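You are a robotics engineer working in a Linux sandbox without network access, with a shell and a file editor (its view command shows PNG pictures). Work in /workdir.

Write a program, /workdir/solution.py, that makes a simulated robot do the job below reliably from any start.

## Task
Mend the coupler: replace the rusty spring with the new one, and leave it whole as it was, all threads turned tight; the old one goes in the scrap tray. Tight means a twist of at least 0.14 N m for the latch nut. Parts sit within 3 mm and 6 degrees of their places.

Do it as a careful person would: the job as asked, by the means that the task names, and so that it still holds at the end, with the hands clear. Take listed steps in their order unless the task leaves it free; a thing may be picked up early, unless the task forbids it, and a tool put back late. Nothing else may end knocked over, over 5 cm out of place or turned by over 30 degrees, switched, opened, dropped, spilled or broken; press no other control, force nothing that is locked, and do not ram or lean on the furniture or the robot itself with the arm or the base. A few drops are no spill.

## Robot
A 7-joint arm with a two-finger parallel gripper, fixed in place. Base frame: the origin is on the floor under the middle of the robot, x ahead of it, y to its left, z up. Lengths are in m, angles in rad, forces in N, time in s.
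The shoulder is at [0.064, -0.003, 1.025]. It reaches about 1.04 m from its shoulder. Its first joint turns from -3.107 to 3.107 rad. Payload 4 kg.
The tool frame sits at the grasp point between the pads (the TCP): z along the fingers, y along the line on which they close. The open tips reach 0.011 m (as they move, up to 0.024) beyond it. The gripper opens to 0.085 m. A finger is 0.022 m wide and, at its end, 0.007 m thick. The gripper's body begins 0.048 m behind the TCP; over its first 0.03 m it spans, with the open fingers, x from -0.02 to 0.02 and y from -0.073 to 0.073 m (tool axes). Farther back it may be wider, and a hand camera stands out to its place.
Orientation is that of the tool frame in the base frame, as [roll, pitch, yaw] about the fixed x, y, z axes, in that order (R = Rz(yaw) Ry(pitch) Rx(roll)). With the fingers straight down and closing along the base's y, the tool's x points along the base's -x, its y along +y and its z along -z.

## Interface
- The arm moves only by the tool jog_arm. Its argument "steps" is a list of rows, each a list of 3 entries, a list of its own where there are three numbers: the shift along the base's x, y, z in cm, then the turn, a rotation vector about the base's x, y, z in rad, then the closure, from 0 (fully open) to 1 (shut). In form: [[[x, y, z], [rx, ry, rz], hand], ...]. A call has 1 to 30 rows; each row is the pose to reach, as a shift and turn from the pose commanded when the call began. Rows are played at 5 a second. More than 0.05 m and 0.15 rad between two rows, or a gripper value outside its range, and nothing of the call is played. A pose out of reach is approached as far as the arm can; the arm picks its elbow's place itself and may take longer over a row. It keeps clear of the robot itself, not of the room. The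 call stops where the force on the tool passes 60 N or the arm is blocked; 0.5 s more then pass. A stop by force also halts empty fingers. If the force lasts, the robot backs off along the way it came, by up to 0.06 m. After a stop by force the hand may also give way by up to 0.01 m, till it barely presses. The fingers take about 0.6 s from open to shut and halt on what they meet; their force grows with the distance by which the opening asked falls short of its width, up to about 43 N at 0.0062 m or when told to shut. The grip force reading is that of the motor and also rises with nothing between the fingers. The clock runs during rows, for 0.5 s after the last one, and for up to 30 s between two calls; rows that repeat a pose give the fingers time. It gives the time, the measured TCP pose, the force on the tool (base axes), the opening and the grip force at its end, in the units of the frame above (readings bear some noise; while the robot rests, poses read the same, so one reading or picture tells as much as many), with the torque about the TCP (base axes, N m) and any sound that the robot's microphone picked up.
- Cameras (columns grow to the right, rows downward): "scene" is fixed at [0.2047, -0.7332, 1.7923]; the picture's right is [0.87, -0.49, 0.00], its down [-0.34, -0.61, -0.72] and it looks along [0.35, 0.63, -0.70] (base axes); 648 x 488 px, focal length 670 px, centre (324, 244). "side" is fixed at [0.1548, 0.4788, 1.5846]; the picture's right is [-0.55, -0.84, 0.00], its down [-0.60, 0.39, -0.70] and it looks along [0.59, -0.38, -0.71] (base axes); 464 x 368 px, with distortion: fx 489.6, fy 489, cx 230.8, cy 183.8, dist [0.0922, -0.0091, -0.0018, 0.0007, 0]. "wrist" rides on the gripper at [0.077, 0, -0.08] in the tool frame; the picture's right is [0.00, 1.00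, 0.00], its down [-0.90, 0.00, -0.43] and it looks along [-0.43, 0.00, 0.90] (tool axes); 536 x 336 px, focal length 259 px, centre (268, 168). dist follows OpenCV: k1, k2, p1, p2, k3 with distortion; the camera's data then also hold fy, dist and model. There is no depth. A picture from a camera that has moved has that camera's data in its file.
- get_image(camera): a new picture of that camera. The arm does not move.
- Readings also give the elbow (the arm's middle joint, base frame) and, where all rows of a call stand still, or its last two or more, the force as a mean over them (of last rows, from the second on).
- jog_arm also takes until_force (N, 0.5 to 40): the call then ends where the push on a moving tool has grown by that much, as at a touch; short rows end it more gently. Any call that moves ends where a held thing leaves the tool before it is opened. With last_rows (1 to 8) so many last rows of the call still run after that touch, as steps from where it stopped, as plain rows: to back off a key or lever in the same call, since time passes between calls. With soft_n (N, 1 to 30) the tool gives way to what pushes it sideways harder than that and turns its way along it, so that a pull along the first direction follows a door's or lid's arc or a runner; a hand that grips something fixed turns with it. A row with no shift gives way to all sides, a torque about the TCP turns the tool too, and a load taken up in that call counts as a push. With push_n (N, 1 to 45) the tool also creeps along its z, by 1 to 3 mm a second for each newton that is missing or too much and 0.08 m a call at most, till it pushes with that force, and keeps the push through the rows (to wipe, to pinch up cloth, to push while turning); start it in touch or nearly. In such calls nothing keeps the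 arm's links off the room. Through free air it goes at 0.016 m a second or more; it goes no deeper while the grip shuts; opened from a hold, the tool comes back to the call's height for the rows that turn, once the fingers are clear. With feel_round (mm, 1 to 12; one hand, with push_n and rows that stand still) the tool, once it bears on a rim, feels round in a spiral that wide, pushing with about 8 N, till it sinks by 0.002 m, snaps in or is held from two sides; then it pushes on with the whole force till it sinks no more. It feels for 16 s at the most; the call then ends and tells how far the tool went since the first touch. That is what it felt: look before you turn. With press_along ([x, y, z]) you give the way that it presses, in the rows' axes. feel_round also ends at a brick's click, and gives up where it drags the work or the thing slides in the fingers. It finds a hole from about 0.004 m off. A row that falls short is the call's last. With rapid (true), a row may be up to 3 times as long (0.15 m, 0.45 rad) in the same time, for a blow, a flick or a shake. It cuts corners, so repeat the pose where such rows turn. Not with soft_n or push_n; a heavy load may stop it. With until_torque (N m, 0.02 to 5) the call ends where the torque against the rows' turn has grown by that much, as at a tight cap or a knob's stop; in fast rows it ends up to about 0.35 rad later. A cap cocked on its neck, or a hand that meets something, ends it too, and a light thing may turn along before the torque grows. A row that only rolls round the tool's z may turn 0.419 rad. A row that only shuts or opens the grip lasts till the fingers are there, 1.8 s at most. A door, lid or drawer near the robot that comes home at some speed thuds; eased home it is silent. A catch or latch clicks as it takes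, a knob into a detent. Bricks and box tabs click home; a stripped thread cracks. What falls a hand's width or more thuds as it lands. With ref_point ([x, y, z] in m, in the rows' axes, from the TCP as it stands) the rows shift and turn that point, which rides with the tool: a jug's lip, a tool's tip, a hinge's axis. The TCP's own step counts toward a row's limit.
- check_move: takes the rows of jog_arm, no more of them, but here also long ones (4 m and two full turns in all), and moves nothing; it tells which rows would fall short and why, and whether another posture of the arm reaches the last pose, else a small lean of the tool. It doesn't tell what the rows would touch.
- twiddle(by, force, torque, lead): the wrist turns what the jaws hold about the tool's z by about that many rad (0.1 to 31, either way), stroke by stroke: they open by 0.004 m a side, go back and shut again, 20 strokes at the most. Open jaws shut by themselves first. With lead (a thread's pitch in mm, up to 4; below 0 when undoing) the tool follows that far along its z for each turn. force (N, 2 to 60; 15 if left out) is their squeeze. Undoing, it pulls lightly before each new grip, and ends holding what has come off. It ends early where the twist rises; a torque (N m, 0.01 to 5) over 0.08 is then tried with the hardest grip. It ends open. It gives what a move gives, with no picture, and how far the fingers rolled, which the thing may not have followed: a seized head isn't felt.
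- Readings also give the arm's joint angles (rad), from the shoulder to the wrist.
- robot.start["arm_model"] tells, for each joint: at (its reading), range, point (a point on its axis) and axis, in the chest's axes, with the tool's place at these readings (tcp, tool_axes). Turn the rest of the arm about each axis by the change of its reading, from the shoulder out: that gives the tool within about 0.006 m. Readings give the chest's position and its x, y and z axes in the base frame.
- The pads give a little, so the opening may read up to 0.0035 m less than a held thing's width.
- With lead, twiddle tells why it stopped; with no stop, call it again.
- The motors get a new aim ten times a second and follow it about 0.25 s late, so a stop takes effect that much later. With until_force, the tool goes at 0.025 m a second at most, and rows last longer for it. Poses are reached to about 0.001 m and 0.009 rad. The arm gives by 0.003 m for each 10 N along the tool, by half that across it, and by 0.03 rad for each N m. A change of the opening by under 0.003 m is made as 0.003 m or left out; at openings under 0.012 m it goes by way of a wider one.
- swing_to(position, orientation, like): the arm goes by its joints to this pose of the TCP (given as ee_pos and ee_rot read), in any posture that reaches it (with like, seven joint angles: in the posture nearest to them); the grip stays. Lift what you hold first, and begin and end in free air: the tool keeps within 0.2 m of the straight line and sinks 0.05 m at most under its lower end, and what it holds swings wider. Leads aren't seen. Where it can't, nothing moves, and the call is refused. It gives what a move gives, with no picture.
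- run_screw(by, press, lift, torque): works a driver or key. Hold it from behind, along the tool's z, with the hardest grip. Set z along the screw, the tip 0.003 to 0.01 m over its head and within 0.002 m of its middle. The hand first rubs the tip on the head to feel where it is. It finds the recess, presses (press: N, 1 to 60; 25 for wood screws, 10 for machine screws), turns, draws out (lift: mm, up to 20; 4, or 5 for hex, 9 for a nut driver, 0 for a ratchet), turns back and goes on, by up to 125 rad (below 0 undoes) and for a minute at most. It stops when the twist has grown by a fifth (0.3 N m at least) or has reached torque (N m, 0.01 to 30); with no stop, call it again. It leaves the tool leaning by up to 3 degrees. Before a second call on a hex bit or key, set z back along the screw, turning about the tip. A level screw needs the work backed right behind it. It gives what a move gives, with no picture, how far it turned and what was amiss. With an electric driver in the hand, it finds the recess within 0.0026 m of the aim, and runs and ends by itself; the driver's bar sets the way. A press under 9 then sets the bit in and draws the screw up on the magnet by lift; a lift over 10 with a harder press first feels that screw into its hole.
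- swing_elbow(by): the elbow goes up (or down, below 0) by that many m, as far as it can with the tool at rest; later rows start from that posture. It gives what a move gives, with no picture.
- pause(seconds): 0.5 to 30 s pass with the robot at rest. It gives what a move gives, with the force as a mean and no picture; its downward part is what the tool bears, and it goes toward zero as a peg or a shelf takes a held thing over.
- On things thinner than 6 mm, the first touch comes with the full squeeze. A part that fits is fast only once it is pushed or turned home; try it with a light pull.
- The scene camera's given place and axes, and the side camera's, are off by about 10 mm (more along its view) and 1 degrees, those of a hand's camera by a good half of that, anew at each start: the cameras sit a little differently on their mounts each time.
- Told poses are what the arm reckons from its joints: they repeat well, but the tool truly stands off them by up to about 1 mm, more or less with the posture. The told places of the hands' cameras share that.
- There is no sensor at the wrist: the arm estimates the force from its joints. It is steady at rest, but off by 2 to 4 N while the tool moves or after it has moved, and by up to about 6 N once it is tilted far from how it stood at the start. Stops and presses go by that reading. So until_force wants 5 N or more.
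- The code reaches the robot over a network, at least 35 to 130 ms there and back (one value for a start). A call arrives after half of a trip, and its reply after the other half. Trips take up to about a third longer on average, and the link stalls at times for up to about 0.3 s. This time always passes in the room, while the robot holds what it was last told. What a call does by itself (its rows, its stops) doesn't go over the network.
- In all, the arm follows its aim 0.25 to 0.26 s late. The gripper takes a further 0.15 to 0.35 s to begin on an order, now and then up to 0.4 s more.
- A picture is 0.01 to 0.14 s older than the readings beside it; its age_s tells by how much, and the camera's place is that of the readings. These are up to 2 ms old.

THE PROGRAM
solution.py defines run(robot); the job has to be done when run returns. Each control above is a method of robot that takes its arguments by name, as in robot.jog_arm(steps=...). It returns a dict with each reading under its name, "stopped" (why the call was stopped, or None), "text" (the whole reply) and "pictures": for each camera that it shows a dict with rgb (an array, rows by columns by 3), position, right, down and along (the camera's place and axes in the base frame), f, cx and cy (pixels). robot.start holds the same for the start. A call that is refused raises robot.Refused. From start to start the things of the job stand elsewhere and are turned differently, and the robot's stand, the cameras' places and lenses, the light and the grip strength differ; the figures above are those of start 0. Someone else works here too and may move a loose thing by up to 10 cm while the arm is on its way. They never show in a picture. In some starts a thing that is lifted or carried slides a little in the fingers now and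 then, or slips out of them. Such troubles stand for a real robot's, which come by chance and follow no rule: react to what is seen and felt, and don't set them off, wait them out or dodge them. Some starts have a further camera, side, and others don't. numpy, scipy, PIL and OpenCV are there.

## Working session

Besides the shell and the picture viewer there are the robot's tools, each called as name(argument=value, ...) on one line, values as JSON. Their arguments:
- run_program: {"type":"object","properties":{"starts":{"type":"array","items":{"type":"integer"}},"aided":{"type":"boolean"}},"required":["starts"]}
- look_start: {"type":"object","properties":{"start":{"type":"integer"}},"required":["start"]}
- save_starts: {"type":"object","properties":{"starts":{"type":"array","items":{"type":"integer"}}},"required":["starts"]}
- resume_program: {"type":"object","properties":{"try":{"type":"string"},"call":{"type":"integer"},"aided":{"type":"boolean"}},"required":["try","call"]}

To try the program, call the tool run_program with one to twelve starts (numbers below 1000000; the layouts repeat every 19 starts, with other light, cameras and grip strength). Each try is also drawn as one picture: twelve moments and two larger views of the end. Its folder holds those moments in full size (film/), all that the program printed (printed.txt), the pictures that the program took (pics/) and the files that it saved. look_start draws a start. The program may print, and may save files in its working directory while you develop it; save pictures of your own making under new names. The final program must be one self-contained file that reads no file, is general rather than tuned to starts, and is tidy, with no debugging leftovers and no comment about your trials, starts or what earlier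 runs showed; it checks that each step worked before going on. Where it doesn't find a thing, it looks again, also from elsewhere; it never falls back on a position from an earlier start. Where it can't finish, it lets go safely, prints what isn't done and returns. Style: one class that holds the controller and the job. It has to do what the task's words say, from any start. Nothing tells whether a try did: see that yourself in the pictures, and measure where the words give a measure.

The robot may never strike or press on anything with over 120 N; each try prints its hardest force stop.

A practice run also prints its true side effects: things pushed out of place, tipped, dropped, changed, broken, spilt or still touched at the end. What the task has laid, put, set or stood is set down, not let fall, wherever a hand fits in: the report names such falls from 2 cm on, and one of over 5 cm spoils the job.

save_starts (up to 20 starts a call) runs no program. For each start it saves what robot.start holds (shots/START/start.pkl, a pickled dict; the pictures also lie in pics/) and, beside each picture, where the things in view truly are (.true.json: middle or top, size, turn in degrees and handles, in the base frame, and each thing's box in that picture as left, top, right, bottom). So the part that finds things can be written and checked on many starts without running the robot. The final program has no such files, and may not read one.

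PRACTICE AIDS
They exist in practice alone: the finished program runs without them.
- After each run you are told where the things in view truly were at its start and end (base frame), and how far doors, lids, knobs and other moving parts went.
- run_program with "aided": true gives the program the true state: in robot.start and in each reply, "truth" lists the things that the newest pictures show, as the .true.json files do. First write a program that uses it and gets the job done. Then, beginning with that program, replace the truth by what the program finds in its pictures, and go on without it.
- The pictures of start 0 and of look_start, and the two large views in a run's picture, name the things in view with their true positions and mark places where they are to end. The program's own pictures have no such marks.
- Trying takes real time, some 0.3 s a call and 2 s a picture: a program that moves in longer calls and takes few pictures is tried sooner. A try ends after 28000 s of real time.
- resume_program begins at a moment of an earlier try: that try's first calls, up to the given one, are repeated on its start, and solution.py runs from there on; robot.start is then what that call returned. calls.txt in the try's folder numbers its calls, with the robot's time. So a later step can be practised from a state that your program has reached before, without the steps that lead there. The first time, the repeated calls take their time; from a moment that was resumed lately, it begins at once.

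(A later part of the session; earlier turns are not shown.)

```bash
cd /workdir && sed -n 420,890p src/c_job.py
```

```text
        """A grip with room for the hand: one that turns a fallen part, or else one on its flanks, or else any that gets it out."""
        def room(tool):
            return min(self.gap(tool, opening_for(part, pose, tool)), 8 * MM) if reachable(tool, UP * 5 * MM) else -math.inf

        def worth(tool):
            twist = abs(wrap(azimuth_and_lean(tool)[0] - yaw_of(self.stud)))
            side, _, depth = carry(np.linalg.inv(tool) @ pose, solid(part)).mean(0)
            askew = 20 * MM * math.sqrt(abs(1 - np.abs(tool[:3, 1] @ pose[:3, :3]).max())) + 0.3 * depth if part == "clamp" else 0.0
            return room(tool) - 0.4 * abs(side) - askew - MM * (twist / 2 + 2 * (abs(tilt_of(tool)) > 0.01) + 4 * abs(tilt_of(tool)))

        flanks = self.grip_azimuths(part, pose)
        tilts = (0.0, 0.1, -0.1, 0.2, -0.2, 0.3, -0.3, 0.45, -0.45, 0.6, 0.8)
        turning = [tool for tool in turning_grips(part, pose, flanks) if part != "clamp" and self.gap(tool, PARTS[part].opening, part) > 0]
        straight = (grip_pose(part, pose, azimuth, tilt) for azimuth in flanks for tilt in tilts)
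        cramped = box_grips(pose) if part == "clamp" else (
            grip_pose(part, pose, azimuth, tilt, side * MM) for azimuth in yaw_of(self.stud) + np.arange(16) * math.pi / 8
            for tilt in tilts for side in (0, 4, -4, 7, -7))
        for grips, needed in ((turning, 5 * MM), (straight, 3 * MM), (cramped, 0.0)):
            best = max(grips, key=worth, default=None)
            if best is not None and room(best) > needed:
                return best
        return None

    def put_aside(self):
        """Put the held part on bare bench top: turned toward upright if the grip allows, and if it can be, with room for any further turn."""
        part, hold = self.held, self.hold
        turned = righting_tilt(part, hold, self.tilt)
        for tilt, look_ahead in ((turned, True), (turned, False), (self.tilt, False)):
            options = []
            for azimuth in yaw_of(self.stud) + np.array(sorted(range(-7, 9), key=abs)) * math.pi / 8:
                tool = placing_pose(part, hold, np.zeros(3), azimuth, tilt)
                options.append((tool, next_grips(part, tool @ hold, azimuth) if look_ahead else []))
            goal = self.parking_pose(part, options)
            if goal is not None:
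                return self.set_down(goal)
        raise LookupError(f"there is no room to put the {part} down")

    def set_down(self, goal):
        """Lower the held part till it bears, with the tool near this pose, and let go."""
        part = self.held
        self.travel(within_reach(shifted(goal, UP * 40 * MM)))
        near = within_reach(shifted(goal, UP * (SLIDE + 4 * MM)))
        if self.move(near, step=5 * MM, until_force=6) and self.move(near, step=3 * MM, until_force=8):
            self.chart.room = np.minimum(self.chart.room, apart(self.chart.points, goal[:3, 3]))
            raise InterruptedError(f"something is in the place for the {part}")
        if not self.feel_down(2 * SLIDE + 10 * MM, step=3 * MM):
            raise InterruptedError(f"nothing bore the {part}")
        self.release()

    def release(self):
        part, self.held = self.held, None
        self.places[part] = self.tool @ self.hold
        self.grip(min(self.reading["gripper_width"] + 12 * MM, FULL_OPENING))
        self.rise()

    def stud_pose(self):
        """The tool pose that stands the held part on top of the stud, or None where the grip does not allow that."""
        tool = tilted(tool_pose(np.zeros(3), yaw_of(self.stud)), self.tilt)
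        tool = shifted(tool, self.stud[:3, 3] - (tool @ self.hold)[:3, 3])
        if abs(self.tilt) < 0.04:
            return tool if self.held != "clamp" or np.trace((self.stud.T @ tool @ self.hold)[:3, :3]) > 2.99 else None
        seated = shifted(tool, UP * PARTS[self.held].seat)
        fits = self.held == "new spring" and abs(self.tilt) < 0.32 and reachable(seated) and self.gap(seated, PARTS[self.held].opening) > 2 * MM
        return tool if fits else None

    def put_on_stud(self):
        """Thread the held part over the stud, feeling round where it lands on the top, and lower it to its seat."""
        part = self.held
        goal = self.stud_pose()
        self.travel(raised(goal, self.travel_z()), settle=True)
        doubt = SLIDE
        if part == "nut":
            goal = shifted(goal, UP * self.measure_slide())
            doubt = 0.0
        rings = [radius * MM * heading(yaw_of(self.stud) + angle) for radius in (2.2, 4.2) for angle in np.array([1, 4, 0, 3, 2, 5]) * math.pi / 3]
        for offset in [np.zeros(3)] + rings:
            self.move(shifted(goal, offset + UP * (3 * MM + doubt)))
            if not self.feel_down(9 * MM + 2 * doubt, 8):
                break
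            goal, doubt = raised(goal, self.tool[2, 3] + MM), 0.0
            self.move(shifted(self.aim, UP * 4 * MM))
        else:
            raise InterruptedError(f"the {part} did not go over the stud")
        rest = THREAD_START if part == "nut" else PARTS[part].seat
        for force in (6, 10):
            self.feel_down(self.tool[2, 3] - goal[2, 3] - rest + doubt + 8 * MM, force, 4 * MM)
            if self.tool[2, 3] < goal[2, 3] + rest + 2 * MM:
                break
        if self.tool[2, 3] > goal[2, 3] + rest + SLIDE + 3 * MM:
            raise InterruptedError(f"the {part} stuck on the stud")
        self.release()
        self.places[part] = shifted(self.stud, UP * rest)
        if part != "new spring":
            self.doubt(part)
        if part == "clamp" and "washer" not in self.places:
            self.doubtful.setdefault("washer", self.stud[:3, 3])

    def measure_slide(self):
        """How far the held part has slid toward the fingertips."""
        view = self.look()
        view.hidden[:] = 0
        fits = [fit_outline(view, [(self.held, 0)], view.tool @ shifted(self.hold, UP * slide), [0.5 * MM, 0.5 * MM, 4 * MM, 0.01, 0.03, 0.01])
                for slide in np.linspace(-SLIDE, SLIDE, 5)]
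        pose, share, _ = max(fits, key=lambda fit: fit[1])
        return (np.linalg.inv(view.tool) @ pose)[2, 3] - self.hold[2, 3] if share > 0.5 else 0.0

    def let_go(self):
        """Put down whatever is held, in the open or else right where it is, and take the hand up."""
        for _ in range(3):
            with contextlib.suppress(*self.troubles):
                if self.held:
                    self.put_aside()
        with contextlib.suppress(*self.troubles):
            if self.held:
                part = self.held
                self.feel_down(self.tool[2, 3] - self.bench_z, step=4 * MM)
                self.release()
                self.doubt(part)
            self.grip(min(self.reading["gripper_width"] + 12 * MM, FULL_OPENING))
            self.rise()

    # ------------------------------------------------------------ looking
    def picture(self, camera):
        return self.robot.get_image(camera=camera)["pictures"][camera]

    def look(self):
        picture = self.picture("wrist")
        if self.stud is None:
            self.gains = colour_gains(picture)
        view = make_view(picture, self.gains)
        view.tool, view.opening = self.tool, self.reading["gripper_width"]
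        view.told = self.tool @ self.camera_in_tool
        view.pose = nudge(view.told, self.mount)
        view.hidden = shade(view, finger_solids(view.tool, view.opening))
        return view

    def overview(self, place, back):
        """Look straight down from high up, with the TCP so much nearer to the shoulder than the place."""
        position = at(place - back * heading(bearing(place)), self.bench_z + 0.35)
        self.rise(position[2])
        self.move(within_reach(tool_pose(position, bearing(place), outward_lean(place, 0.44))), settle=True)
        return self.look()

    def sight(self, view, part):
        """Where a view may show the loose part, as pairs of a score and a pose, best first."""
        steel, body = self.cover(view, COUPLER), self.cover(view, COUPLER[1:])
        others = {other: pose for other, pose in self.places.items() if other not in (part, "clamp")}
        if "clamp" in self.places and part != "washer":
            others.setdefault("washer", shifted(self.places["clamp"], UP * PARTS["clamp"].height))
        covered = self.cover(view, COUPLER[-1:]) | shade(view, [carry(pose, solid(other)) for other, pose in others.items()])
        scale = pixels_per_metre(view, on_level(view, view.lens[:2, 2], self.bench_z + 0.02))
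        layers, likely = cues(view, part, steel, scale)
        taken = [middle(other, pose) for other, pose in others.items()] + [self.stud[:3, 3]]
        taken += [place for place in self.misses if np.sum(apart(self.misses, place) < 12 * MM) > 2]
        places = (self.support(view, pixel, body[pixel[1], pixel[0]]) for pixel in peaks(likely * (covered == 0), 6 * MM * scale, 0.05))
        places = itertools.islice((place for place in places if place is not None and apart(taken, place).min() > 12 * MM), 14)
        found = [match(view, layers, part, resting_poses(part, place), 10 * MM) for place in places]
        return sorted(((score, pose) for pose, score in found if apart(taken, middle(part, pose)).min() > 12 * MM), key=lambda item: -item[0])

    def support(self, view, pixel, on_body):
        """The point on the surface under a part that shows at this pixel, or None where none can rest or be told from glints."""
        clamp = self.places.get("clamp")
        if clamp is not None:
            place = on_level(view, pixel, highest("clamp", clamp))
            if np.all(np.abs(carry(np.linalg.inv(clamp), place) - CLAMP_MIDDLE)[:2] < CLAMP_HALF[:2]):
                return place
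        for (start, end, half, level), hidden in zip(LEDGES, (False, False, on_body)):
            place = on_level(view, pixel, self.stud[2, 3] + level + 9 * MM) - 9 * MM * UP
            x, y, _ = carry(np.linalg.inv(self.stud), place)
            if start < x < end and abs(y) < half and not hidden:
                return place if view.pose[2, 3] < self.bench_z + 0.3 or level < -0.1 else None
        place = on_level(view, pixel, self.bench_z + 10 * MM) - 10 * MM * UP
        if on_body or apart(place, self.stud[:3, 3]) > 0.45 or self.charted(self.chart.depth, place[None])[0] > 10 * MM:
            return None
        trays = plan_view(view, np.maximum(tint(view, "blue"), tint(view, "red")), place, 0.04, 4 * MM)[0]
        return place + UP * TRAY_FLOOR * (trays.mean() > 0.3)

    def look_at(self, place):
        """Look at a place from as low as the hand can pass, with the camera nearly over it."""
        tools = (within_reach(tool_pose(at(place - 20 * MM * heading(azimuth), self.travel_z() + lift), azimuth))
                 for lift in np.arange(6) * 0.04 for azimuth in yaw_of(self.stud) + np.array([0, 1, -1, 2]) * math.pi / 2)
        for tool in tools:
            if self.gap(tool, self.opening) > 8 * MM:
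                break
        self.travel(tool, direct=True)
        return self.look()

    def look_at_stud(self):
        """Look down on the stud, always from the same place over it, and follow the coupler if that has been pushed."""
        for _ in range(3):
            self.travel(within_reach(tool_pose(self.stud[:3, 3] + UP * 40 * MM, yaw_of(self.stud))), settle=True)
            self.grip(60 * MM)
            view = self.look()
            self.first_sight = self.first_sight or (view, self.stud)
            stud = track_coupler(*self.first_sight, view, self.stud)
            if stud is None or apart(*(carry(one, [[0, 0, 0], [0.04, 0, 0]]) for one in (stud, self.stud))).max() < 1.2 * MM:
                break
            change = stud @ np.linalg.inv(self.stud)
            self.places.update({part: change @ pose for part, pose in self.places.items() if self.on_coupler(part, pose)})
            self.stud = stud
        self.coupler_checked = True
        return view

    def survey(self, expected):
        """Views of a place, then along the coupler, along its sides and from high up."""
        yield self.look_at(expected)
        self.grip(FULL_OPENING)
        for x, y in ((0.06, 0), (-0.05, 0), (-0.16, 0), (-0.03, 0.09), (0.13, 0.09), (0.19, 0), (0.13, -0.09), (-0.03, -0.09)):
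            yield self.look_at(carry(self.stud, [x, y, 0]))
        for x in (0.0, -0.2, 0.2):
            yield self.overview(carry(self.stud, [x, 0, 0]), 0.1)

    def locate(self, part):
        """Find a part that is not on the stud."""
        self.doubt(part)
        pose = self.seek_clamp() if part == "clamp" else self.seek(part)
        if pose is None:
            raise LookupError(f"the {part} was not found")
        self.settle(part, pose)
        return pose

    def seek(self, part):
        """A small part's pose, or None. Each sighting is checked from right above: clear ones at once, faint ones after the last view."""
        expected, sure, sightings = self.doubtful[part], PARTS[part].score, []
        for view in itertools.chain(self.survey(expected), [None]):
            sightings = sorted(sightings + (self.sight(view, part) if view else []), key=lambda item: -item[0])
            while sightings and sightings[0][0] > sure + (0.08 if view else -0.12):
                best, place = sightings[0], middle(part, sightings[0][1])
                sightings = [item for item in sightings if apart(middle(part, item[1]), place) > 15 * MM]
                for score, pose in [best] if apart(place, expected) < 12 * MM else self.sight(self.look_at(place), part):
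                    if score > sure and apart(middle(part, pose), place) < 25 * MM:
                        return pose
        return None

    def seek_clamp(self):
        """The clamp's pose, or None. Unless it lies flat on the bench where it is expected, it is looked at from three sides."""
        expected = self.doubtful["clamp"]
        for view in self.survey(expected):
            pose, score = match_clamp(view, at(expected, self.bench_z), 0.07)
            if score > PARTS["clamp"].score and expected[2] < self.bench_z + 20 * MM and not self.on_coupler("clamp", pose):
                pose = self.flat_clamp(view, nose_first([view], pose))
                if pose is not None:
                    return pose
            places = [place for place, _ in brass_patches(view, self.bench_z + 0.04) if apart(place, self.stud[:3, 3]) < 0.3]
            for place in sorted(places, key=lambda place: apart(place, expected)):
                if self.charted(self.chart.depth, place[None])[0] > 10 * MM:
                    continue
                self.grip(FULL_OPENING)
                views = [self.look_at(carry(upright(place, yaw_of(self.stud)), offset)) for offset in ([0.03, 0.045, 0], [0.03, -0.045, 0], [-0.015, 0, 0])]
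                pose = fit_box(views, place)
                if pose is not None:
                    floor = self.support(views[-1], project(views[-1], carry(pose, CLAMP_MIDDLE)), False)
                    low = floor is not None and pose[2, 2] > 0.93 and abs(carry(pose, at(CLAMP_MIDDLE, 0))[2] - floor[2]) < 8 * MM
                    flat = self.flat_clamp(views[-1], upright(at(pose[:3, 3], floor[2]), yaw_of(pose))) if low else None
                    return pose if flat is None else flat
        return None

    def flat_clamp(self, view, guess):
        """The clamp's pose if it lies flat near a guess. Out on the bench, a washer that should ride on it has to be over its hole."""
        pose = fit_flat(view, "clamp", guess)
        if pose is not None and "washer" not in {**self.places, **self.doubtful} and not self.on_coupler("clamp", pose):
            washer = fit_flat(view, "washer", shifted(pose, UP * PARTS["clamp"].height))
            if washer is None or apart(washer[:3, 3], pose[:3, 3]) > 3.5 * MM:
                self.settle("clamp", pose)
                self.doubtful["washer"] = pose[:3, 3]
                raise InterruptedError("the washer has left its place on the clamp")
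        return pose

    def look_closely(self, part, pose):
        """The part's exact pose as seen from just above it, or None where it is no longer there."""
        if part == "clamp":
            return pose if self.astray(part) else fit_flat(self.look(), part, pose)
        view = self.look()
        layers, _ = cues(view, part, self.cover(view, COUPLER), pixels_per_metre(view, pose[:3, 3]))
        place = at(middle(part, pose), lowest(part, pose))
        alike = [other for other in resting_poses(part, place) if other[:3, 2] @ pose[:3, 2] > 0.9]
        seen, score = match(view, layers, part, alike, 8 * MM)
        if score < PARTS[part].score - 0.1 or apart(seen[:3, 3], pose[:3, 3]) > 10 * MM:
            return None
        exact = fit_flat(view, part, seen) if seen[2, 2] > 0.9 else None
        self.places[part] = seen if exact is None else exact
        return self.places[part]

    def cover(self, view, boxes):
        return shade(view, [carry(self.stud, box_corners(*box.T)) for box in boxes])

    # ------------------------------------------------------------ room
    def chart_bench(self, views):
        """Chart the bare bench top, and how far each place lies within something tall."""
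        centre, half, pixel = at(self.stud[:3, 3], self.bench_z), 0.6, 4 * MM
        seen = 0
        for view in views:
            plan, points = plan_view(view, np.dstack([tint(view, name) for name in ("bench", "blue", "red")] + [view.hidden == 0]), centre, half, pixel)
            seen = np.maximum(seen, plan)
        local = carry(np.linalg.inv(self.stud), points)
        coupler = (np.abs(local[..., 0] - 0.02) < 0.16) & (np.abs(local[..., 1]) < 0.075)
        low = opened(seen[..., :3].max(2) > 0.5, 5) | coupler
        nearest_seen = distance_transform_edt(~opened(seen[..., 3] > 0.99, 5), return_indices=True)[1]
        tall = opened(~low, 13)[tuple(nearest_seen)]
        depth = distance_transform_edt(tall) - distance_transform_edt(~tall)
        self.chart = SimpleNamespace(points=points, pixel=pixel, room=distance_transform_edt(seen[..., 0] > 0.5) * pixel, depth=depth * pixel)

    def charted(self, layer, points):
        cells = np.moveaxis(points - self.chart.points[0, 0], -1, 0)[1::-1] / self.chart.pixel
        return map_coordinates(layer, cells, order=1, mode="nearest")

    def gap(self, tool, opening, wanted=None, shifts=(0.0, 0.0, 0.0)):
        """The hand's least distance from the coupler and from tall things, which are taken to slope like the leaflet.

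        Where the `wanted` part is named, low things and the other parts count too. With rows of
        `shifts` there is one distance for each shift of the tool.
        """
        shifts = np.asarray(shifts)[..., None, :]
        wrist = wrist_of(tool) + shifts
        forearm = wrist + np.array([[0.15], [0.3], [0.45]]) * (SHOULDER + 0.25 * UP - wrist) - 0.07 * UP
        points = np.concatenate([carry(tool, hand_points(opening)) + shifts, forearm], -2)
        local = carry(np.linalg.inv(self.stud), points)
        gaps = []
        stacked = [carry(np.linalg.inv(self.stud) @ pose, solid(part)) for part, pose in self.places.items() if self.on_stud(part)]
        for low, high in [*COUPLER, *((corners.min(0), corners.max(0)) for corners in stacked)]:
            if np.any(local[..., 2] < high[2] + (20 * MM if high[2] > -50 * MM else 0)):
                beyond = np.maximum(low - local, local - high)
                gaps.append(np.linalg.norm(np.maximum(beyond, 0), axis=-1) + np.minimum(beyond.max(-1), 0))
        rise = points[..., 2] - self.bench_z
        gaps.append(np.maximum(0.46 * rise - 0.89 * self.charted(self.chart.depth, points), rise - 0.27))
        if self.tray:
            rim = (np.abs(carry(np.linalg.inv(self.tray.pose), points)[..., :2]) - self.tray.half).max(-1)
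            gaps.append(np.maximum(np.abs(rim) - 3 * MM, rise - TRAY_RIM))
        if wanted:
            beside = np.maximum(self.charted(self.chart.room, points) - 4 * MM, rise - 28 * MM)
            gaps.append(np.where(apart(points, tool[:3, 3] + shifts) < 45 * MM, 1.0, beside))
            gaps += [np.linalg.norm(points - middle(part, pose), axis=-1) - PARTS[part].width for part, pose in self.places.items()
                     if part != wanted and not self.on_stud(part)]
        return np.min([gap.min(-1) for gap in gaps], 0)

    def parking_pose(self, part, options):
        """A roomy tool pose on bare bench top near the stud, or None.

        Each option is a tool pose for a part at the origin, and the grips of which one has to have room there later.
        """
        points, room = self.chart.points.reshape(-1, 3), self.chart.room.ravel()
        for place in [*self.doubtful.values(), *(pose[:3, 3] for pose in self.places.values())]:
            room = np.minimum(room, apart(points, place) - 0.04)
        spare, away = room - PARTS[part].opening / 2 - 12 * MM, apart(points, self.stud[:3, 3])
        free = (spare > 0) & (away < 0.4)
        points, merit = points[free], 0.4 * np.minimum(spare[free], 15 * MM) - 0.04 * away[free]
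        merit -= 6 * MM * ~reachable(tool_pose(UP * 0.16, 0.0), points)

        def gaps(tool, tried):
            return np.where(reachable(tool, tried + UP * 5 * MM), self.gap(tool, PARTS[part].opening + 10 * MM, part, tried), -1.0)

        best = (-math.inf, None)
        for tool, regrips in options:
            chosen = np.flatnonzero(reachable(tool, points + UP * 5 * MM) & (self.charted(self.chart.depth, points + at(wrist_of(tool), 0)) < 0.1))
            chosen = chosen[::len(chosen) // 250 + 1]
            if len(chosen):
                gap = np.minimum(gaps(tool, points[chosen]), np.max([gaps(regrip, points[chosen]) for regrip in regrips], 0) if regrips else math.inf)
                worth = np.minimum(gap, 15 * MM) + merit[chosen] - MM * abs(wrap(azimuth_and_lean(tool)[0] - yaw_of(self.stud)))
                worth[gap < MM] = -math.inf
                best = max(best, (worth.max(), shifted(tool, points[chosen[np.argmax(worth)]])), key=lambda item: item[0])
            if best[0] > 10 * MM:
                break
        return best[1]

    def scrap_place(self):
        """A tool pose that puts the held spring in the scrap tray, which is looked at afresh."""
        last_seen = [self.tray.pose[:3, 3]] if self.tray else []
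        views = itertools.chain((self.look_at(place) for place in last_seen),
                                (self.overview(place, 0.1) for place in last_seen + [carry(self.stud, [x, 0, 0]) for x in (0.25, 0.0, -0.25)]))
        self.tray = next(filter(None, (find_tray(view, self.bench_z) for view in views)), None)
        if not self.tray:
            raise LookupError("the scrap tray was not found")
        options = []
        for x, y, _ in box_corners((-1, 0, 1), (-1, 0, 1), (0,)):
            place = carry(self.tray.pose, [*(self.tray.half - 48 * MM) * (x, y), 0])
            options.append(within_reach(placing_pose(self.held, self.hold, place, yaw_of(self.stud), self.tilt)))
        return max(options, key=lambda tool: min(self.gap(tool, 35 * MM, self.held), 15 * MM) - 0.05 * np.linalg.norm(tool[:2, 2]) - 0.02 * apart(tool[:3, 3], self.tray.pose[:3, 3]))

    # ------------------------------------------------------------ the arm
    def note(self, reading):
        self.reading = reading
        self.tool = frame(reading["ee_pos"], Rotation.from_euler("xyz", reading["ee_rot"]).as_matrix())
        return reading["stopped"] or ""

    def jog(self, poses, **options):
        """Play these tool poses; returns why the call stopped, if it did."""
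        closure = 1 - self.opening / FULL_OPENING
        rows = [[(100 * (pose[:3, 3] - self.aim[:3, 3])).tolist(), turn_between(self.aim, pose).tolist(), closure] for pose in poses]
        stop = self.note(self.robot.jog_arm(steps=rows, **options))
        self.aim = poses[-1]
        if stop or (not options and np.linalg.norm(self.tool[:3, 3] - self.aim[:3, 3]) > 4 * MM):
            self.aim = self.tool
        elif not options:
            self.aim = frame(0.7 * self.aim[:3, 3] + 0.3 * self.tool[:3, 3], turn(0.3 * turn_between(self.aim, self.tool)) @ self.aim[:3, :3])
        if self.held and ("left the tool" in stop or self.reading["gripper_width"] < LEAST_WIDTH):
            part, self.held = self.held, None
            self.doubtful[part] = middle(part, self.tool @ self.hold)
            raise InterruptedError(f"the {part} slipped out of the fingers")
        return stop

    def path(self, goals, step):
        """Poses on straight lines through these goals, turning the way that the last joint allows."""
        poses, start = [], self.aim
        roll = self.reading["joint angles"][6]
        for goal in goals:
            (azimuth, lean), (azimuth_to, lean_to) = azimuth_and_lean(start), azimuth_and_lean(goal)
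            shift, spin = goal[:3, 3] - start[:3, 3], wrap(azimuth_to - azimuth)
            roll -= wrap(bearing(wrist_of(goal)) - bearing(wrist_of(start)))
            if abs(roll + spin) > 2.9 and abs(spin) > 0.3:
                spin = wrap(roll + spin) - roll
            roll += spin
            count = max(1, math.ceil(max(np.linalg.norm(shift) / step, (abs(spin) + np.linalg.norm(lean_to - lean)) / 0.14)))
            poses += [tool_pose(start[:3, 3] + shift * k, azimuth + spin * k, lean + (lean_to - lean) * k) for k in np.arange(1, count + 1) / count]
            poses += [goal] * (goal is not goals[-1])
            start = goal
        return poses

    def move(self, *goals, step=0.04, settle=False, **options):
        """Go through these poses; returns why it stopped, if it did."""
        poses = self.path(goals, step) + [goals[-1]] * settle
        for first in range(0, len(poses), 22):
            stop = self.jog(poses[first:first + 22], **options)
            if stop and options:
                return stop
            if stop or np.linalg.norm(self.tool[:3, 3] - poses[first:first + 22][-1][:3, 3]) > 15 * MM:
                raise InterruptedError(f"the arm was held up ({stop or 'out of reach'})")
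        return ""

    def travel_z(self):
        """The TCP's height at which the fingers and what they hold pass over the stud."""
        hang = np.linalg.norm(carry(self.hold, solid(self.held)) * (0.3, 0, 1), axis=1).max() + SLIDE + 4 * MM if self.held else 0.0
        return self.bench_z + STUD_TOP + max(hang, 40 * MM)

    def rise(self, z=0.0):
        z = max(z, self.travel_z())
        if self.aim[2, 3] < z - 2 * MM:
            self.move(within_reach(raised(self.aim, z)))

    def travel(self, goal, direct=False, settle=False):
        """Go up as far as the hand needs, across and down to a pose; with `direct`, a small change of pose is made at once."""
        goals = []
        if apart(goal[:3, 3], self.aim[:3, 3]) > (30 * MM if direct else 3 * MM) or np.linalg.norm(turn_between(self.aim, goal)) > 0.2:
            for z in self.travel_z() + np.arange(8) * 0.03:
                ends = [within_reach(raised(end, max(z, end[2, 3]))) for end in (self.aim, goal)]
                across = self.path(ends, 0.03)[len(self.path(ends[:1], 0.03)):]
                if min(self.gap(pose, self.opening) for pose in across) > 6 * MM:
                    break
            goals = [high for high, end in zip(ends, (self.aim, goal)) if high[2, 3] > end[2, 3] + 3 * MM]
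        self.move(*goals, goal, settle=settle or direct)

    def feel_down(self, depth, force=5, step=2 * MM):
        """Lower the tool gently; tells whether it met something."""
        goal = shifted(self.aim, -UP * depth)
        if self.move(goal, step=step, until_force=force):
            return True
        borne = self.tool[2, 3] > goal[2, 3] + 2 * MM
        if borne:
            self.jog([raised(goal, self.tool[2, 3])])
        return borne

    def grip(self, opening):
        if opening != self.opening:
            self.opening = opening
            self.jog([self.aim])


def run(robot):
    CouplerRepair(robot).run()
```

```bash
cd /workdir && cat src/b_vision.py
```

```text
# ---------------------------------------------------------------- pictures
def colour_gains(picture):
    """Factors on red, green and blue that give the bench top its usual colour."""
    r, g, b = cv2.split(picture["rgb"].astype(np.float32))
    bench = (r > 1.1 * g) & (r < 1.45 * g) & (b < 0.87 * g) & (b > 0.62 * g) & (g > 40)
    return BENCH_COLOUR / np.median(picture["rgb"][bench], axis=0) if bench.mean() > 0.04 else np.ones(3)


def make_view(picture, gains):
    """A picture with its colours balanced and its lens straightened."""
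    rgb = cv2.GaussianBlur((picture["rgb"] * gains).astype(np.float32), (0, 0), 0.6)
    lens = np.array([[picture["f"], 0, picture["cx"]], [0, picture.get("fy", picture["f"]), picture["cy"]], [0, 0, 1.0]])
    if np.any(picture.get("dist", 0)):
        rgb = cv2.undistort(rgb, lens, np.asarray(picture["dist"], float))
    axes = Rotation.from_matrix(np.stack([picture[k] for k in ("right", "down", "along")], 1)).as_matrix()
    return SimpleNamespace(rgb=rgb, lens=lens, pose=frame(picture["position"], axes), hidden=np.zeros(rgb.shape[:2], np.uint8))


def project(view, points, pose=None):
    pose = view.pose if pose is None else pose
    local = (np.asarray(points) - pose[:3, 3]) @ pose[:3, :3]
    return (local / np.maximum(local[..., 2:], 1e-3) @ view.lens.T)[..., :2]


def on_level(view, pixels, z):
    """Where the rays through these pixels meet a level plane."""
    pixels = np.asarray(pixels, float)
    rays = np.concatenate([pixels, np.ones_like(pixels[..., :1])], -1) @ np.linalg.inv(view.lens).T @ view.pose[:3, :3].T
    return view.pose[:3, 3] + rays * ((z - view.pose[2, 3]) / np.minimum(rays[..., 2:], -1e-3))


def shade(view, solids):
    """Mask of the pixels that these convex solids (arrays of corners) cover."""
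    mask = np.zeros(view.hidden.shape, np.uint8)
    for corners in solids:
        cv2.fillConvexPoly(mask, cv2.convexHull(np.clip(project(view, corners), -2000, 2000).round().astype(np.int32)), 1)
    return mask


def plan_view(view, image, centre, half, pixel):
    """Resample an image onto the level square round `centre`; rows run along y, columns along x."""
    steps = np.arange(-round(half / pixel), round(half / pixel) + 1) * pixel
    xs, ys = np.meshgrid(steps, steps)
    points = centre + np.stack([xs, ys, np.zeros_like(xs)], -1)
    pixels = project(view, points).astype(np.float32)
    return cv2.remap(image.astype(np.float32), pixels, None, cv2.INTER_LINEAR), points


def opened(mask, size):
    """A mask without its parts that are narrower than `size` pixels."""
    return cv2.morphologyEx(mask.astype(np.uint8), cv2.MORPH_OPEN, cv2.getStructuringElement(cv2.MORPH_ELLIPSE, (size, size))) > 0


def closed(image):
    return cv2.morphologyEx(image, cv2.MORPH_CLOSE, np.ones((3, 3)))


def tint(view, name):
    """How strongly each pixel shows a colour, from 0 to 1, whatever its brightness."""
    r, g, b = cv2.split(view.rgb)
    level = g + 8
    if name == "brass":
        value = ((2 * g - r - b) / level - 0.08) / 0.12 * (r > 0.92 * g)
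    elif name == "dark brass":
        value = ((g - b) / level - 0.27) / 0.2 * (g > 0.58 * r) * (r > 0.92 * g)
    elif name == "blue":
        value = ((b - r) / (b + r + 16) - 0.08) / 0.1
    elif name == "red":
        value = ((r + b - 2 * g) / level - 0.25) / 0.2 * (r > 1.3 * b) * (g - b < 0.17 * (r - b))
    elif name == "rust":
        value = ((r - g) / level - 0.32) / 0.14 * (g - b > 0.17 * (r - b))
    elif name == "grey":
        value = (0.26 - np.hypot(r - g, b - g) / level) / 0.12
    else:
        value = (0.2 - np.hypot(r - 1.25 * g, b - 0.745 * g) / level) / 0.1 * (g > 45) * (g < 175)
    return np.clip(value, 0, 1) * (view.hidden == 0)


def contrast(view, part):
    """An image, linear in colour, that is higher on the part than round it."""
    r, g, b = cv2.split(view.rgb)
    if part == "clamp":
        return np.maximum(2 * g - r - b, 0)
    if part == "nut":
        return np.maximum(b - r, 0)
    if part == "new spring":
        return closed(-np.abs(b - r))
    if part == "old spring":
        return closed(40 * tint(view, "rust"))
    return -np.abs(b - r)


# ---------------------------------------------------------------- outlines
def round_wall(radius, low, high, count=36):
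    """Samples of a wall as rows of x, y, outward x, outward y, lower z, upper z."""
    out = circle(1.0, 0.0, count)[:, :2]
    return np.hstack([out * radius, out, np.tile([low, high], (count, 1))])


def clamp_wall():
    rows = [[17.6, y, 1, 0, 0, 12] for y in np.linspace(-16, 16, 13)]
    for side in (-1, 1):
        rows += [[x, side * 18.8, 0, side, 0, 12] for x in np.linspace(-33, 15, 15)]
    rows += [[-54 + 24.7 * math.cos(a), 24.7 * math.sin(a), -math.cos(a), -math.sin(a), 0, 12] for a in np.linspace(-0.6, 0.6, 11)]
    return np.array(rows) * [MM, MM, 1, 1, MM, MM]


# Of the nut, its blue collar is tracked.
WALL = {"clamp": clamp_wall(), "washer": round_wall(14.5 * MM, 0, 3 * MM), "nut": round_wall(7.95 * MM, 10.8 * MM, 14 * MM),
        "new spring": round_wall(8.85 * MM, 0.7 * MM, 33.3 * MM), "old spring": round_wall(8.85 * MM, 0.7 * MM, 33.3 * MM)}
# What shows of the assembled latch, by height over the clamp's underside, and what hides parts of it.
STACK = [("clamp", 0.0), ("washer", 12 * MM), ("nut", 15 * MM)]
STACK_SOLIDS = [cylinder(12 * MM, 15 * MM, 27 * MM), cylinder(9.5 * MM, 27 * MM, 30 * MM), cylinder(6 * MM, 20 * MM, 34 * MM)]


def outline(view, part, pose):
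    """Points on the part's silhouette in its own frame, and the outline's direction at each."""
    eye = carry(np.linalg.inv(pose), view.pose[:3, 3])
    wall = WALL[part]
    facing = np.sum((eye[:2] - wall[:, :2]) * wall[:, 2:4], 1) > 0
    points = np.column_stack([wall[:, :2], np.where(facing, wall[:, 4], wall[:, 5])])
    along = np.column_stack([-wall[:, 3], wall[:, 2], np.zeros(len(wall))])
    for k in np.flatnonzero(facing != np.roll(facing, 1)) if "spring" in part else ():
        points = np.vstack([points, [[*wall[k, :2], z] for z in np.linspace(*wall[k, 4:], 10)]])
        along = np.vstack([along, np.tile(-UP if facing[k] else UP, (10, 1))])
    if part != "clamp":
        return points, along
    # The clamp's sides mirror what is round them, so only the tail's lower edge can be trusted, over the bright channel.
    usable = ~facing | ((wall[:, 2] > 0.99) & (pose[2, 3] > BENCH_Z + STUD_TOP / 2))
    return points[usable], along[usable]


def find_edges(view, image, pose, points, along, reach, blind):
    """For outline points, the nearest place across the outline where the image falls off."""
    pixels = project(view, carry(pose, points))
    tangent = project(view, carry(pose, points + 0.1 * MM * along)) - pixels
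    normal = np.column_stack([-tangent[:, 1], tangent[:, 0]]) / np.linalg.norm(tangent, axis=1)[:, None]
    offsets = np.arange(-reach - 1.5, reach + 1.51, 0.5)
    probes = (pixels[:, None] + normal[:, None] * offsets[:, None]).transpose(2, 0, 1)[::-1]
    profile = map_coordinates(image, probes, order=1, mode="nearest")
    fall = profile[:, :-4] - profile[:, 4:]
    offsets = offsets[2:-2]
    best = 1 + np.argmax((fall * np.exp(-0.5 * (offsets / (reach + 1)) ** 2))[:, 1:-1], 1)
    before, peak, after = (fall[np.arange(len(best)), best + k] for k in (-1, 0, 1))
    offset = offsets[best] + 0.5 * np.clip((after - before) / (2 * np.maximum(2 * peak - before - after, 1e-3)), -1, 1)
    seen = map_coordinates(blind, probes[:, :, len(offsets) // 2 + 2], order=0, cval=1) == 0
    good = seen & (peak > 7)
    return SimpleNamespace(points=points[good], pixels=(pixels + normal * offset[:, None])[good], normals=normal[good], visible=int(seen.sum()))


def edge_errors(view, edges, pose, camera=None):
    return np.sum((project(view, carry(pose, edges.points), camera) - edges.pixels) * edges.normals, 1)


def fit_outline(view, parts, pose, spread, solids=(), reaches=(6, 3, 2)):
    """Fit a rigid stack, given as (part, height over the stack's frame) pairs, to the edges in a view.

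    `spread` is how far each of the pose's six numbers may be off. `solids` are corner arrays in the
    stack's frame that hide all parts but the nut. Returns the pose, the share of the outline that was
    found, and the edges.
    """
    images = {part: contrast(view, part) for part, _ in parts}
    spread = np.asarray(spread, float)
    step = np.zeros(6)
    for reach in reaches:
        now = nudge(pose, step * spread)
        covered = view.hidden | shade(view, [carry(now, corners) for corners in solids])
        found = []
        for part, lift in parts:
            points, along = outline(view, part, now @ frame(UP * lift))
            found.append(find_edges(view, images[part], now, points + UP * lift, along, reach, view.hidden if part == "nut" else covered))
        edges = SimpleNamespace(**{key: np.vstack([getattr(one, key) for one in found]) for key in ("points", "pixels", "normals")})
        step = least_squares(lambda x: np.append(edge_errors(view, edges, nudge(pose, x * spread)), 0.7 * x), step,
                             loss="soft_l1", f_scale=0.5, max_nfev=12).x
    pose = nudge(pose, step * spread)
    close = np.abs(edge_errors(view, edges, pose)) < max(1.0, 0.8 * MM * pixels_per_metre(view, pose[:3, 3]))
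    return pose, close.sum() / max(sum(one.visible for one in found), 12), edges


# ---------------------------------------------------------------- finding things
def blobs(mask, points, smallest, largest):
    """Middles and masks of the patches of a plan view whose area lies in a range."""
    cell = (points[0, 1, 0] - points[0, 0, 0]) ** 2
    count, labels, stats, _ = cv2.connectedComponentsWithStats(mask.astype(np.uint8))
    return [(points[labels == k].mean(0), labels == k) for k in range(1, count) if smallest < stats[k, cv2.CC_STAT_AREA] * cell < largest]


def coupler_candidates(view, bench_z):
    """Brass patches of the clamp's size that lie amid steel, with bench top farther round; best first."""
    centre = np.array([0.2, 0.0, bench_z + STUD_TOP + PARTS["washer"].seat])
    brass, points = plan_view(view, tint(view, "brass"), centre, 0.9, 3 * MM)
    grey, bench = (plan_view(view, tint(view, name), centre, 0.9, 3 * MM)[0] for name in ("grey", "bench"))
    ranked = []
    for place, patch in blobs(closed(brass) > 0.5, points, 400e-6, 4500e-6):
        away = np.linalg.norm(points - place, axis=2)
        area = brass[patch].sum() * (3 * MM) ** 2
        ranked.append((min(area / 1200e-6, 1) * grey[(away > 0.03) & (away < 0.05)].mean() * bench[(away > 0.09) & (away < 0.14)].mean(), place))
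    return [place for score, place in sorted(ranked, key=lambda item: -item[0]) if score > 0.02]


def match_clamp(view, centre, half):
    """The upright clamp's likeliest pose in a square, and a score up to 1."""
    pixel = 1.5 * MM
    brass, points = plan_view(view, tint(view, "brass"), centre + UP * PARTS["clamp"].height, half, pixel)
    xs, ys = np.meshgrid(*[np.arange(-34, 35) * pixel / MM] * 2)
    best = (-1.0, None)
    for yaw in np.arange(48) * math.pi / 24:
        x, y = xs * math.cos(yaw) + ys * math.sin(yaw), ys * math.cos(yaw) - xs * math.sin(yaw)
        body = (x < 18) & (x > -37) & (abs(y) < 19) & (np.hypot(x + 54, y) > 24.7)
        face = body & (np.hypot(x, y) > 15)
        rim = (~body & (x < 28) & (x > -45) & (abs(y) < 27)) | (np.hypot(x, y) < 13)
        score = cv2.filter2D(brass, -1, (face / face.sum() - rim / rim.sum()).astype(np.float32), borderType=cv2.BORDER_CONSTANT)
        peak = np.unravel_index(np.argmax(score), score.shape)
        if score[peak] > best[0]:
            best = (float(score[peak]), upright(at(points[peak], centre[2]), yaw))
    return best[1], best[0]


def find_stack(view, guess, half):
    """The assembled latch's pose and edges in a square round a guess of the clamp's place, or None."""
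    matches = [match_clamp(view, guess + UP * lift * MM, half) for lift in (0, -8, 8, -16, 16)]
    fits = [fit_outline(view, STACK, pose, [5 * MM, 5 * MM, 5 * MM, 0.02, 0.02, 0.15], STACK_SOLIDS) for pose, score in matches if score > 0.45]
    pose, share, edges = max(fits, key=lambda fit: fit[1], default=(None, 0.0, None))
    return SimpleNamespace(pose=pose, edges=edges) if share > 0.6 else None


def nose_first(views, pose):
    """The clamp's pose, or that turned end for end: whichever puts its hole and its hollow nose where less brass shows."""
    hollows = box_corners((-35, -33, -2, 2), (-3, 3), (6,)) * MM
    return min((pose, pose @ upright(2 * at(CLAMP_MIDDLE, 0), math.pi)), key=lambda one: sum(
        map_coordinates(tint(view, "brass"), project(view, carry(one, hollows)).T[::-1], order=1).sum() for view in views))


def fit_flat(view, part, guess):
    """The exact pose of a part that stands near a guess and on its level, or None where too little of its outline shows."""
    pose, share, _ = fit_outline(view, [(part, 0)], guess, [3 * MM, 3 * MM, 0.01 * MM, 0.001, 0.001, 0.1 if part == "clamp" else 0.001])
    return upright(pose[:3, 3], yaw_of(pose)) if share > (0.7 if part == "clamp" else 0.5) else None


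def brass_patches(view, z):
    """Middles (on this level) and convex outlines (in pixels) of the brass patches that are as big and as stout as the clamp."""
    mask = (tint(view, "dark brass") > 0.5) | ((tint(view, "brass") > 0.5) & (view.rgb[..., 1] > 100))
    labels = cv2.connectedComponents(closed(mask.astype(np.uint8)))[1] * opened(mask, 5)
    found = []
    for patch in (labels == k for k in np.unique(labels)[1:]):
        hull = cv2.convexHull(cv2.findNonZero(patch.astype(np.uint8))).reshape(-1, 2)
        centre, sides, _ = cv2.minAreaRect(on_level(view, hull, z)[:, :2].astype(np.float32))
        if min(sides) > 12 * MM and 30 * MM < max(sides) < 110 * MM and patch.sum() > 0.4 * cv2.contourArea(hull):
            found.append((at(centre, z), hull))
    return found


def fit_box(views, place):
    """The clamp's pose, however it lies, from its silhouettes near a place in several views; None where they do not suit it."""
    eyes, rays, normal, moment = [], [], 0.0, 0.0
    for view in views:
        centre, hull = min(brass_patches(view, place[2]), key=lambda patch: apart(patch[0], place), default=(None, None))
        if centre is None or apart(centre, place) > 60 * MM:
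            continue
        lengths = np.append(0, np.cumsum(np.linalg.norm(np.roll(hull, -1, 0) - hull, axis=1)))
        pixels = np.column_stack([np.interp(np.arange(40) * lengths[-1] / 40, lengths, np.append(line, line[0])) for line in hull.T])
        blind = cv2.dilate(view.hidden, np.ones((7, 7)), borderValue=1)
        rays.append(on_level(view, pixels[map_coordinates(blind, pixels.T[::-1], order=0) == 0], 0.0) - view.pose[:3, 3])
        eyes.append(np.tile(view.pose[:3, 3], (len(rays[-1]), 1)))
        sight = centre - view.pose[:3, 3]
        across = np.eye(3) - np.outer(sight, sight) / (sight @ sight)
        normal, moment = normal + across, moment + across @ centre
    if len(rays) < 2:
        return None
    eyes, rays = np.vstack(eyes), np.vstack(rays)

    def clearance(x):
        """How far each ray passes the box, in mm. A ray that cuts it counts less, since the box may be hidden there."""
        axes = turn(x[3:] / 30)
        normals = np.cross((rays @ axes)[:, None], np.eye(3))
        offsets = np.abs(np.sum(normals * ((eyes - x[:3] * MM) @ axes)[:, None], 2)) - np.abs(normals) @ CLAMP_HALF
        gaps = np.max(offsets / np.maximum(np.linalg.norm(normals, axis=2), 1e-6), 1) / MM
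        return np.maximum(gaps, 0.5 * gaps)

    turns = [(yaw, pitch, roll) for yaw in (0, 45, 90, 135) for pitch, roll in ((0, 0), (50, 0), (-50, 0), (0, 50), (0, -50), (0, 90), (85, 0))]
    starts = [np.append(np.linalg.solve(normal, moment) / MM, 30 * vector) for vector in Rotation.from_euler("ZYX", turns, degrees=True).as_rotvec()]
    best = min((least_squares(clearance, start, loss="soft_l1", f_scale=0.7, max_nfev=30) for start in starts), key=lambda fit: fit.cost)
    axes = turn(best.x[3:] / 30)
    pose = frame(best.x[:3] * MM, axes if axes[2, 2] > 0 else axes * [1, -1, -1]) @ frame(-CLAMP_MIDDLE)
    return nose_first(views, pose) if np.percentile(np.abs(best.fun), 70) < 1.2 else None


def find_tray(view, bench_z):
    """Middle, yaw and half sides of the red tray's rim, or None where it isn't seen whole and amid bench top."""
    for contour in cv2.findContours((tint(view, "red") > 0.5).astype(np.uint8), cv2.RETR_EXTERNAL, cv2.CHAIN_APPROX_SIMPLE)[0]:
        rim = on_level(view, contour[:, 0], bench_z + TRAY_RIM)[:, :2].astype(np.float32)
        centre, sides, angle = cv2.minAreaRect(rim)
        if 0.115 < min(sides) < 0.145 and 0.145 < max(sides) < 0.18 and cv2.contourArea(rim) > 0.75 * np.prod(sides):
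            around = project(view, at(centre, bench_z) + circle(0.11, 0))
            if map_coordinates(tint(view, "bench"), around.T[::-1], order=0, cval=0.5).mean() > 0.45:
                return SimpleNamespace(pose=upright(at(centre, bench_z + TRAY_FLOOR), math.radians(angle)), half=np.array(sides) / 2)
    return None


def pixels_per_metre(view, point):
    return view.lens[0, 0] / max((point - view.pose[:3, 3]) @ view.pose[:3, 2], 0.05)


def edge_field(rgb):
    """The edges of a picture as cosine and sine of twice their angle, and as a strength that levels off at 1."""
    gx, gy = (cv2.Sobel(rgb, cv2.CV_32F, *order) / 8 for order in ((1, 0), (0, 1)))
    xx, yy, xy = (gx * gx).mean(2), (gy * gy).mean(2), (gx * gy).mean(2)
    return np.dstack([xx - yy, 2 * xy, xx + yy]) / (xx + yy + (1.5 + 0.025 * rgb.mean(2)) ** 2)[..., None]


def cues(view, part, steel, scale):
    """The layers in which a part is matched, and a map of where to try that; `steel` masks the coupler."""
    edges = edge_field(view.rgb) * (view.hidden == 0)[..., None]
    mean = cv2.GaussianBlur(edges, (0, 0), 6 * MM * scale)
    knotty = mean[..., 2] - np.hypot(mean[..., 0], mean[..., 1])
    if part in ("nut", "washer"):
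        return np.dstack([edges[..., :2], tint(view, "blue"), tint(view, "grey") * (steel == 0)]), knotty
    if part == "new spring":
        green = view.rgb[..., 1]
        rough = cv2.morphologyEx(green, cv2.MORPH_GRADIENT, np.ones((3, 3))) / (cv2.blur(green, (5, 5)) + 20)
        coloured = cv2.dilate(np.maximum(tint(view, "rust"), tint(view, "brass")), np.ones((3, 3)))
        rough = np.clip((rough - 0.1) / 0.15, 0, 1) * (view.hidden == 0)
        layer = np.where(steel > 0, rough * (1 - coloured), np.sqrt(rough * closed(tint(view, "grey"))))
    else:
        layer = tint(view, "rust")
    size = 2 * round(1.6 * MM * scale) + 1
    layer = cv2.morphologyEx(layer.astype(np.float32), cv2.MORPH_CLOSE, np.ones((size, size)))
    return layer[..., None], np.minimum(cv2.GaussianBlur(layer, (0, 0), 6 * MM * scale), knotty)


def template(view, part, pose, corner, size):
    """Weights on the layers of `cues` for a part at this pose, in a square of the picture, and the score without any cue."""
    canvas = np.zeros((size, size, 3), np.uint8)

    def fill(points, colour):
        pixels = cv2.convexHull((16 * (project(view, carry(pose, points)) - corner)).round().astype(np.int32))
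        cv2.fillConvexPoly(canvas, pixels, colour, cv2.LINE_AA, 4)

    fill(solid(part), (255, 255, 255))
    inside = canvas[..., 0] > 200
    away = distance_transform_edt(~inside) / pixels_per_metre(view, pose[:3, 3])
    ring = (away > MM) & (away < 7 * MM)
    ring = ring / max(ring.sum(), 1)
    if "spring" in part:
        return (inside / max(inside.sum(), 1) - ring)[..., None], 0.0
    eye = carry(np.linalg.inv(pose), view.pose[:3, 3])
    height = PARTS[part].height
    if part == "nut":
        canvas[:] = 0
        hexagon, collar = solid(part)[:12], cylinder(8 * MM, 10.8 * MM, height)
        fill(collar, (0, 0, 255))
        fill(hexagon, (255, 255, 255))
        for k in range(6):
            if eye @ heading((k + 0.5) * math.pi / 3) > 9.5 * MM:
                fill(hexagon[[k, (k + 1) % 6, k + 6, (k + 1) % 6 + 6]], (60 + 50 * (k % 3),) * 3)
        if eye[2] > 10.8 * MM:
            fill(collar, (0, 0, 255))
    if not 0 < eye[2] < height:
        fill(circle(5.7 * MM, height * (eye[2] > 0)), (0, 0, 0))
    picture = cv2.GaussianBlur(canvas.astype(np.float32), (0, 0), 0.6)
    edges = edge_field(picture / 8)
    blue = (picture[..., 2] - picture[..., 0]) / 255
    weight = 0.8 / max(inside.sum(), 1)
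    return np.dstack([1.4 * edges[..., :2] / max(edges[..., 2].sum(), 1), weight * (3 * blue - inside), -0.6 * ring]), -weight * blue.sum()


def coiled(view, pose):
    """How well the edges on a spring at this pose run round its axis, from -1 to 1."""
    rings = np.vstack([circle(8 * MM, z) for z in np.linspace(3 * MM, 31 * MM, 15)])
    eye = carry(np.linalg.inv(pose), view.pose[:3, 3])[:2]
    rings = rings[rings[:, :2] @ eye > 4 * MM * np.linalg.norm(eye)]
    pixels = project(view, carry(pose, rings))
    angle = 2 * np.arctan2(*(project(view, carry(pose, rings @ turn(UP * 0.01))) - pixels).T[::-1])
    cosine, sine = (map_coordinates(layer, pixels.T[::-1], order=1) for layer in cv2.split(edge_field(view.rgb))[:2])
    return -float(np.mean(cosine * np.cos(angle) + sine * np.sin(angle)))


def match(view, layers, part, poses, reach):
    """Of these poses, each slid on its level by up to `reach`, the one that suits the layers best, and a score up to about 1."""
    centre = middle(part, poses[0])
    scale = pixels_per_metre(view, centre)
    half, margin = math.ceil(0.032 * scale), math.ceil(reach * scale)
    corner = project(view, centre).round() - half
    size = 2 * (half + margin) + 1
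    window = cv2.warpAffine(layers.astype(np.float32), np.hstack([np.eye(2), margin - corner[:, None]]), (size, size))
    best = (-math.inf, None)
    for pose in poses:
        weights, base = template(view, part, pose, corner, 2 * half + 1)
        _, score, _, shift = cv2.minMaxLoc(cv2.matchTemplate(window, weights.astype(np.float32), cv2.TM_CCORR))
        place = middle(part, pose)
        found = shifted(pose, on_level(view, project(view, place) + shift - margin, place[2]) - place)
        best = max(best, (score + base, found), key=lambda item: item[0])
    return best[1], best[0] + (0.5 * coiled(view, best[1]) if part == "new spring" else 0.0)


def find_on_stud(view, part, seat):
    """The pose of a part that a view shows on the stud, at or near its seat, or None."""
    if "spring" in part:
        layers, _ = cues(view, part, np.ones_like(view.hidden), pixels_per_metre(view, seat[:3, 3]))
        return seat if match(view, layers, part, [seat], 2 * MM)[1] > PARTS[part].score - 0.1 else None
    guesses = [shifted(seat, UP * lift * MM) for lift in ((0, 5, 10) if part == "nut" else (0,))]
    if part == "clamp":
        guesses = [seat, match_clamp(view, seat[:3, 3], 0.06)[0]]
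    spread = [2 * MM, 2 * MM, 3 * MM if part == "nut" else 0.5 * MM, 0.02, 0.02, 0.1]
    if part == "nut":
        spread[:2] = 0.3 * MM, 0.3 * MM
    pose, share, _ = max((fit_outline(view, [(part, 0)], guess, spread) for guess in guesses), key=lambda fit: fit[1])
    return upright(at(seat[:3, 3], pose[2, 3]), yaw_of(pose)) if share > 0.5 and apart(pose[:3, 3], seat[:3, 3]) < 5 * MM else None


def track_coupler(before, stud, now, guess):
    """The stud's pose in a second view, which is matched to a first one along the coupler's walls and cup; None where they differ."""
    points = box_corners(np.arange(-110, 140, 1.5), np.arange(-48, 49, 1.5), (-28,)) * MM
    points = points[(np.abs(points[:, 1]) > 31 * MM) | (points[:, 0] < -75 * MM)]

    def sample(view, image, pose):
        return map_coordinates(image, project(view, carry(pose, points)).T[::-1], order=1, cval=1)

    def moved(x):
        return guess @ upright(at(x * MM, 0), x[2] * 0.01)

    warmths = [np.tanh(2 * (view.rgb[..., 0] - view.rgb[..., 2]) / (view.rgb[..., 1] + 20)) for view in (before, now)]
    x = np.zeros(3)
    for blur in (8, 3, 1):
        first, second = (cv2.GaussianBlur(warmth, (0, 0), blur) for warmth in warmths)
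        seen = sample(before, before.hidden, stud) + sample(now, now.hidden, moved(x)) == 0
        wanted = sample(before, first, stud)
        fit = least_squares(lambda x: (sample(now, second, moved(x)) - wanted)[seen], x, loss="soft_l1", f_scale=0.05, max_nfev=25)
        x = fit.x
    return moved(x) if np.abs(fit.fun).mean() < 0.07 else None


def peaks(image, spacing, least):
    """Pixels at which an image is highest within `spacing` pixels, highest first."""
    size = 2 * int(spacing) + 1
    rows, columns = np.nonzero((image >= cv2.dilate(image, np.ones((size, size)))) & (image > least))
    return np.column_stack([columns, rows])[np.argsort(-image[rows, columns])]


# ---------------------------------------------------------------- hand camera calibration
def pad_outline(opening):
    """The inner and rear edges of the two grey fingertips, in the tool frame, and their directions."""
    rear = tip_reach(opening) - 38.8 * MM
    points, along = [], []
    for side in (-1, 1):
        points += [[11 * MM, side * (opening / 2 + 2 * MM), rear + z * MM] for z in np.linspace(4, 34, 12)]
        points += [[11 * MM, side * (opening / 2 + y * MM), rear] for y in np.linspace(3.2, 6.2, 5)]
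        along += [[0, 0, -side]] * 12 + [[0, 1, 0]] * 5
    return np.array(points), np.array(along, float)


def find_pads(views):
    """Edges of the open fingertips in each view, after a search over the camera's shift on its mount."""
    points, along = pad_outline(views[0].opening)
    inward = np.where(along[:, 1:2] > 0, [0, 0, 1], np.sign(points[:, 1:2]) * [0, 1, 0]) * 1.4 * MM
    shifts = np.stack(np.meshgrid(*[np.arange(-24, 25) * MM] * 2, np.arange(-34, 35, 2) * MM), -1).reshape(-1, 1, 3)
    score = np.inf
    for view in views:
        grey, dark = (map_coordinates(view.rgb[..., 1], project(view, carry(view.tool, points + way * inward - shifts), view.told).T[::-1],
                                      order=0, cval=255).T for way in (1, -1))
        score = np.minimum(score, np.clip((grey - dark) / (grey + dark + 10), -0.1, 0.25) * (dark < 80) * (grey < 255))
    shift = shifts[np.argmax(score.mean(1)), 0]
    found = []
    for view in views:
        moved = SimpleNamespace(lens=view.lens, pose=frame(view.told[:3, 3] + view.tool[:3, :3] @ shift, view.told[:3, :3]))
        found.append(find_edges(moved, 2 * view.rgb[..., 1], view.tool, points, along, 4, 0 * view.hidden))
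    return found


def calibrate(views, stack_edges, stack, height_spread):
    """The camera's error on its mount, the stack's pose and the misfit in pixels, from views in like postures."""
    pads = find_pads(views)
    scale = np.array([MM] * 3 + [0.01] * 3)

    def misfit(x):
        pose = upright(stack[:3, 3] + x[6:9] * MM, yaw_of(stack) + x[9] * 0.01)
        rows = []
        for view, on_stack, on_pads in zip(views, stack_edges, pads):
            camera = nudge(view.told, x[:6] * scale)
            rows += [edge_errors(view, on_stack, pose, camera), edge_errors(view, on_pads, view.tool, camera)]
        return np.concatenate(rows + [x[:3] / 12, x[3:6] / 1.2, x[8:9] * MM / height_spread])

    fit = least_squares(misfit, np.zeros(10), loss="soft_l1", f_scale=0.5)
    pose = upright(stack[:3, 3] + fit.x[6:9] * MM, yaw_of(stack) + fit.x[9] * 0.01)
    enough = min(len(edges.points) for edges in pads) >= 12
    return fit.x[:6] * scale, pose, float(np.percentile(np.abs(fit.fun), 75)) if enough else math.inf
```

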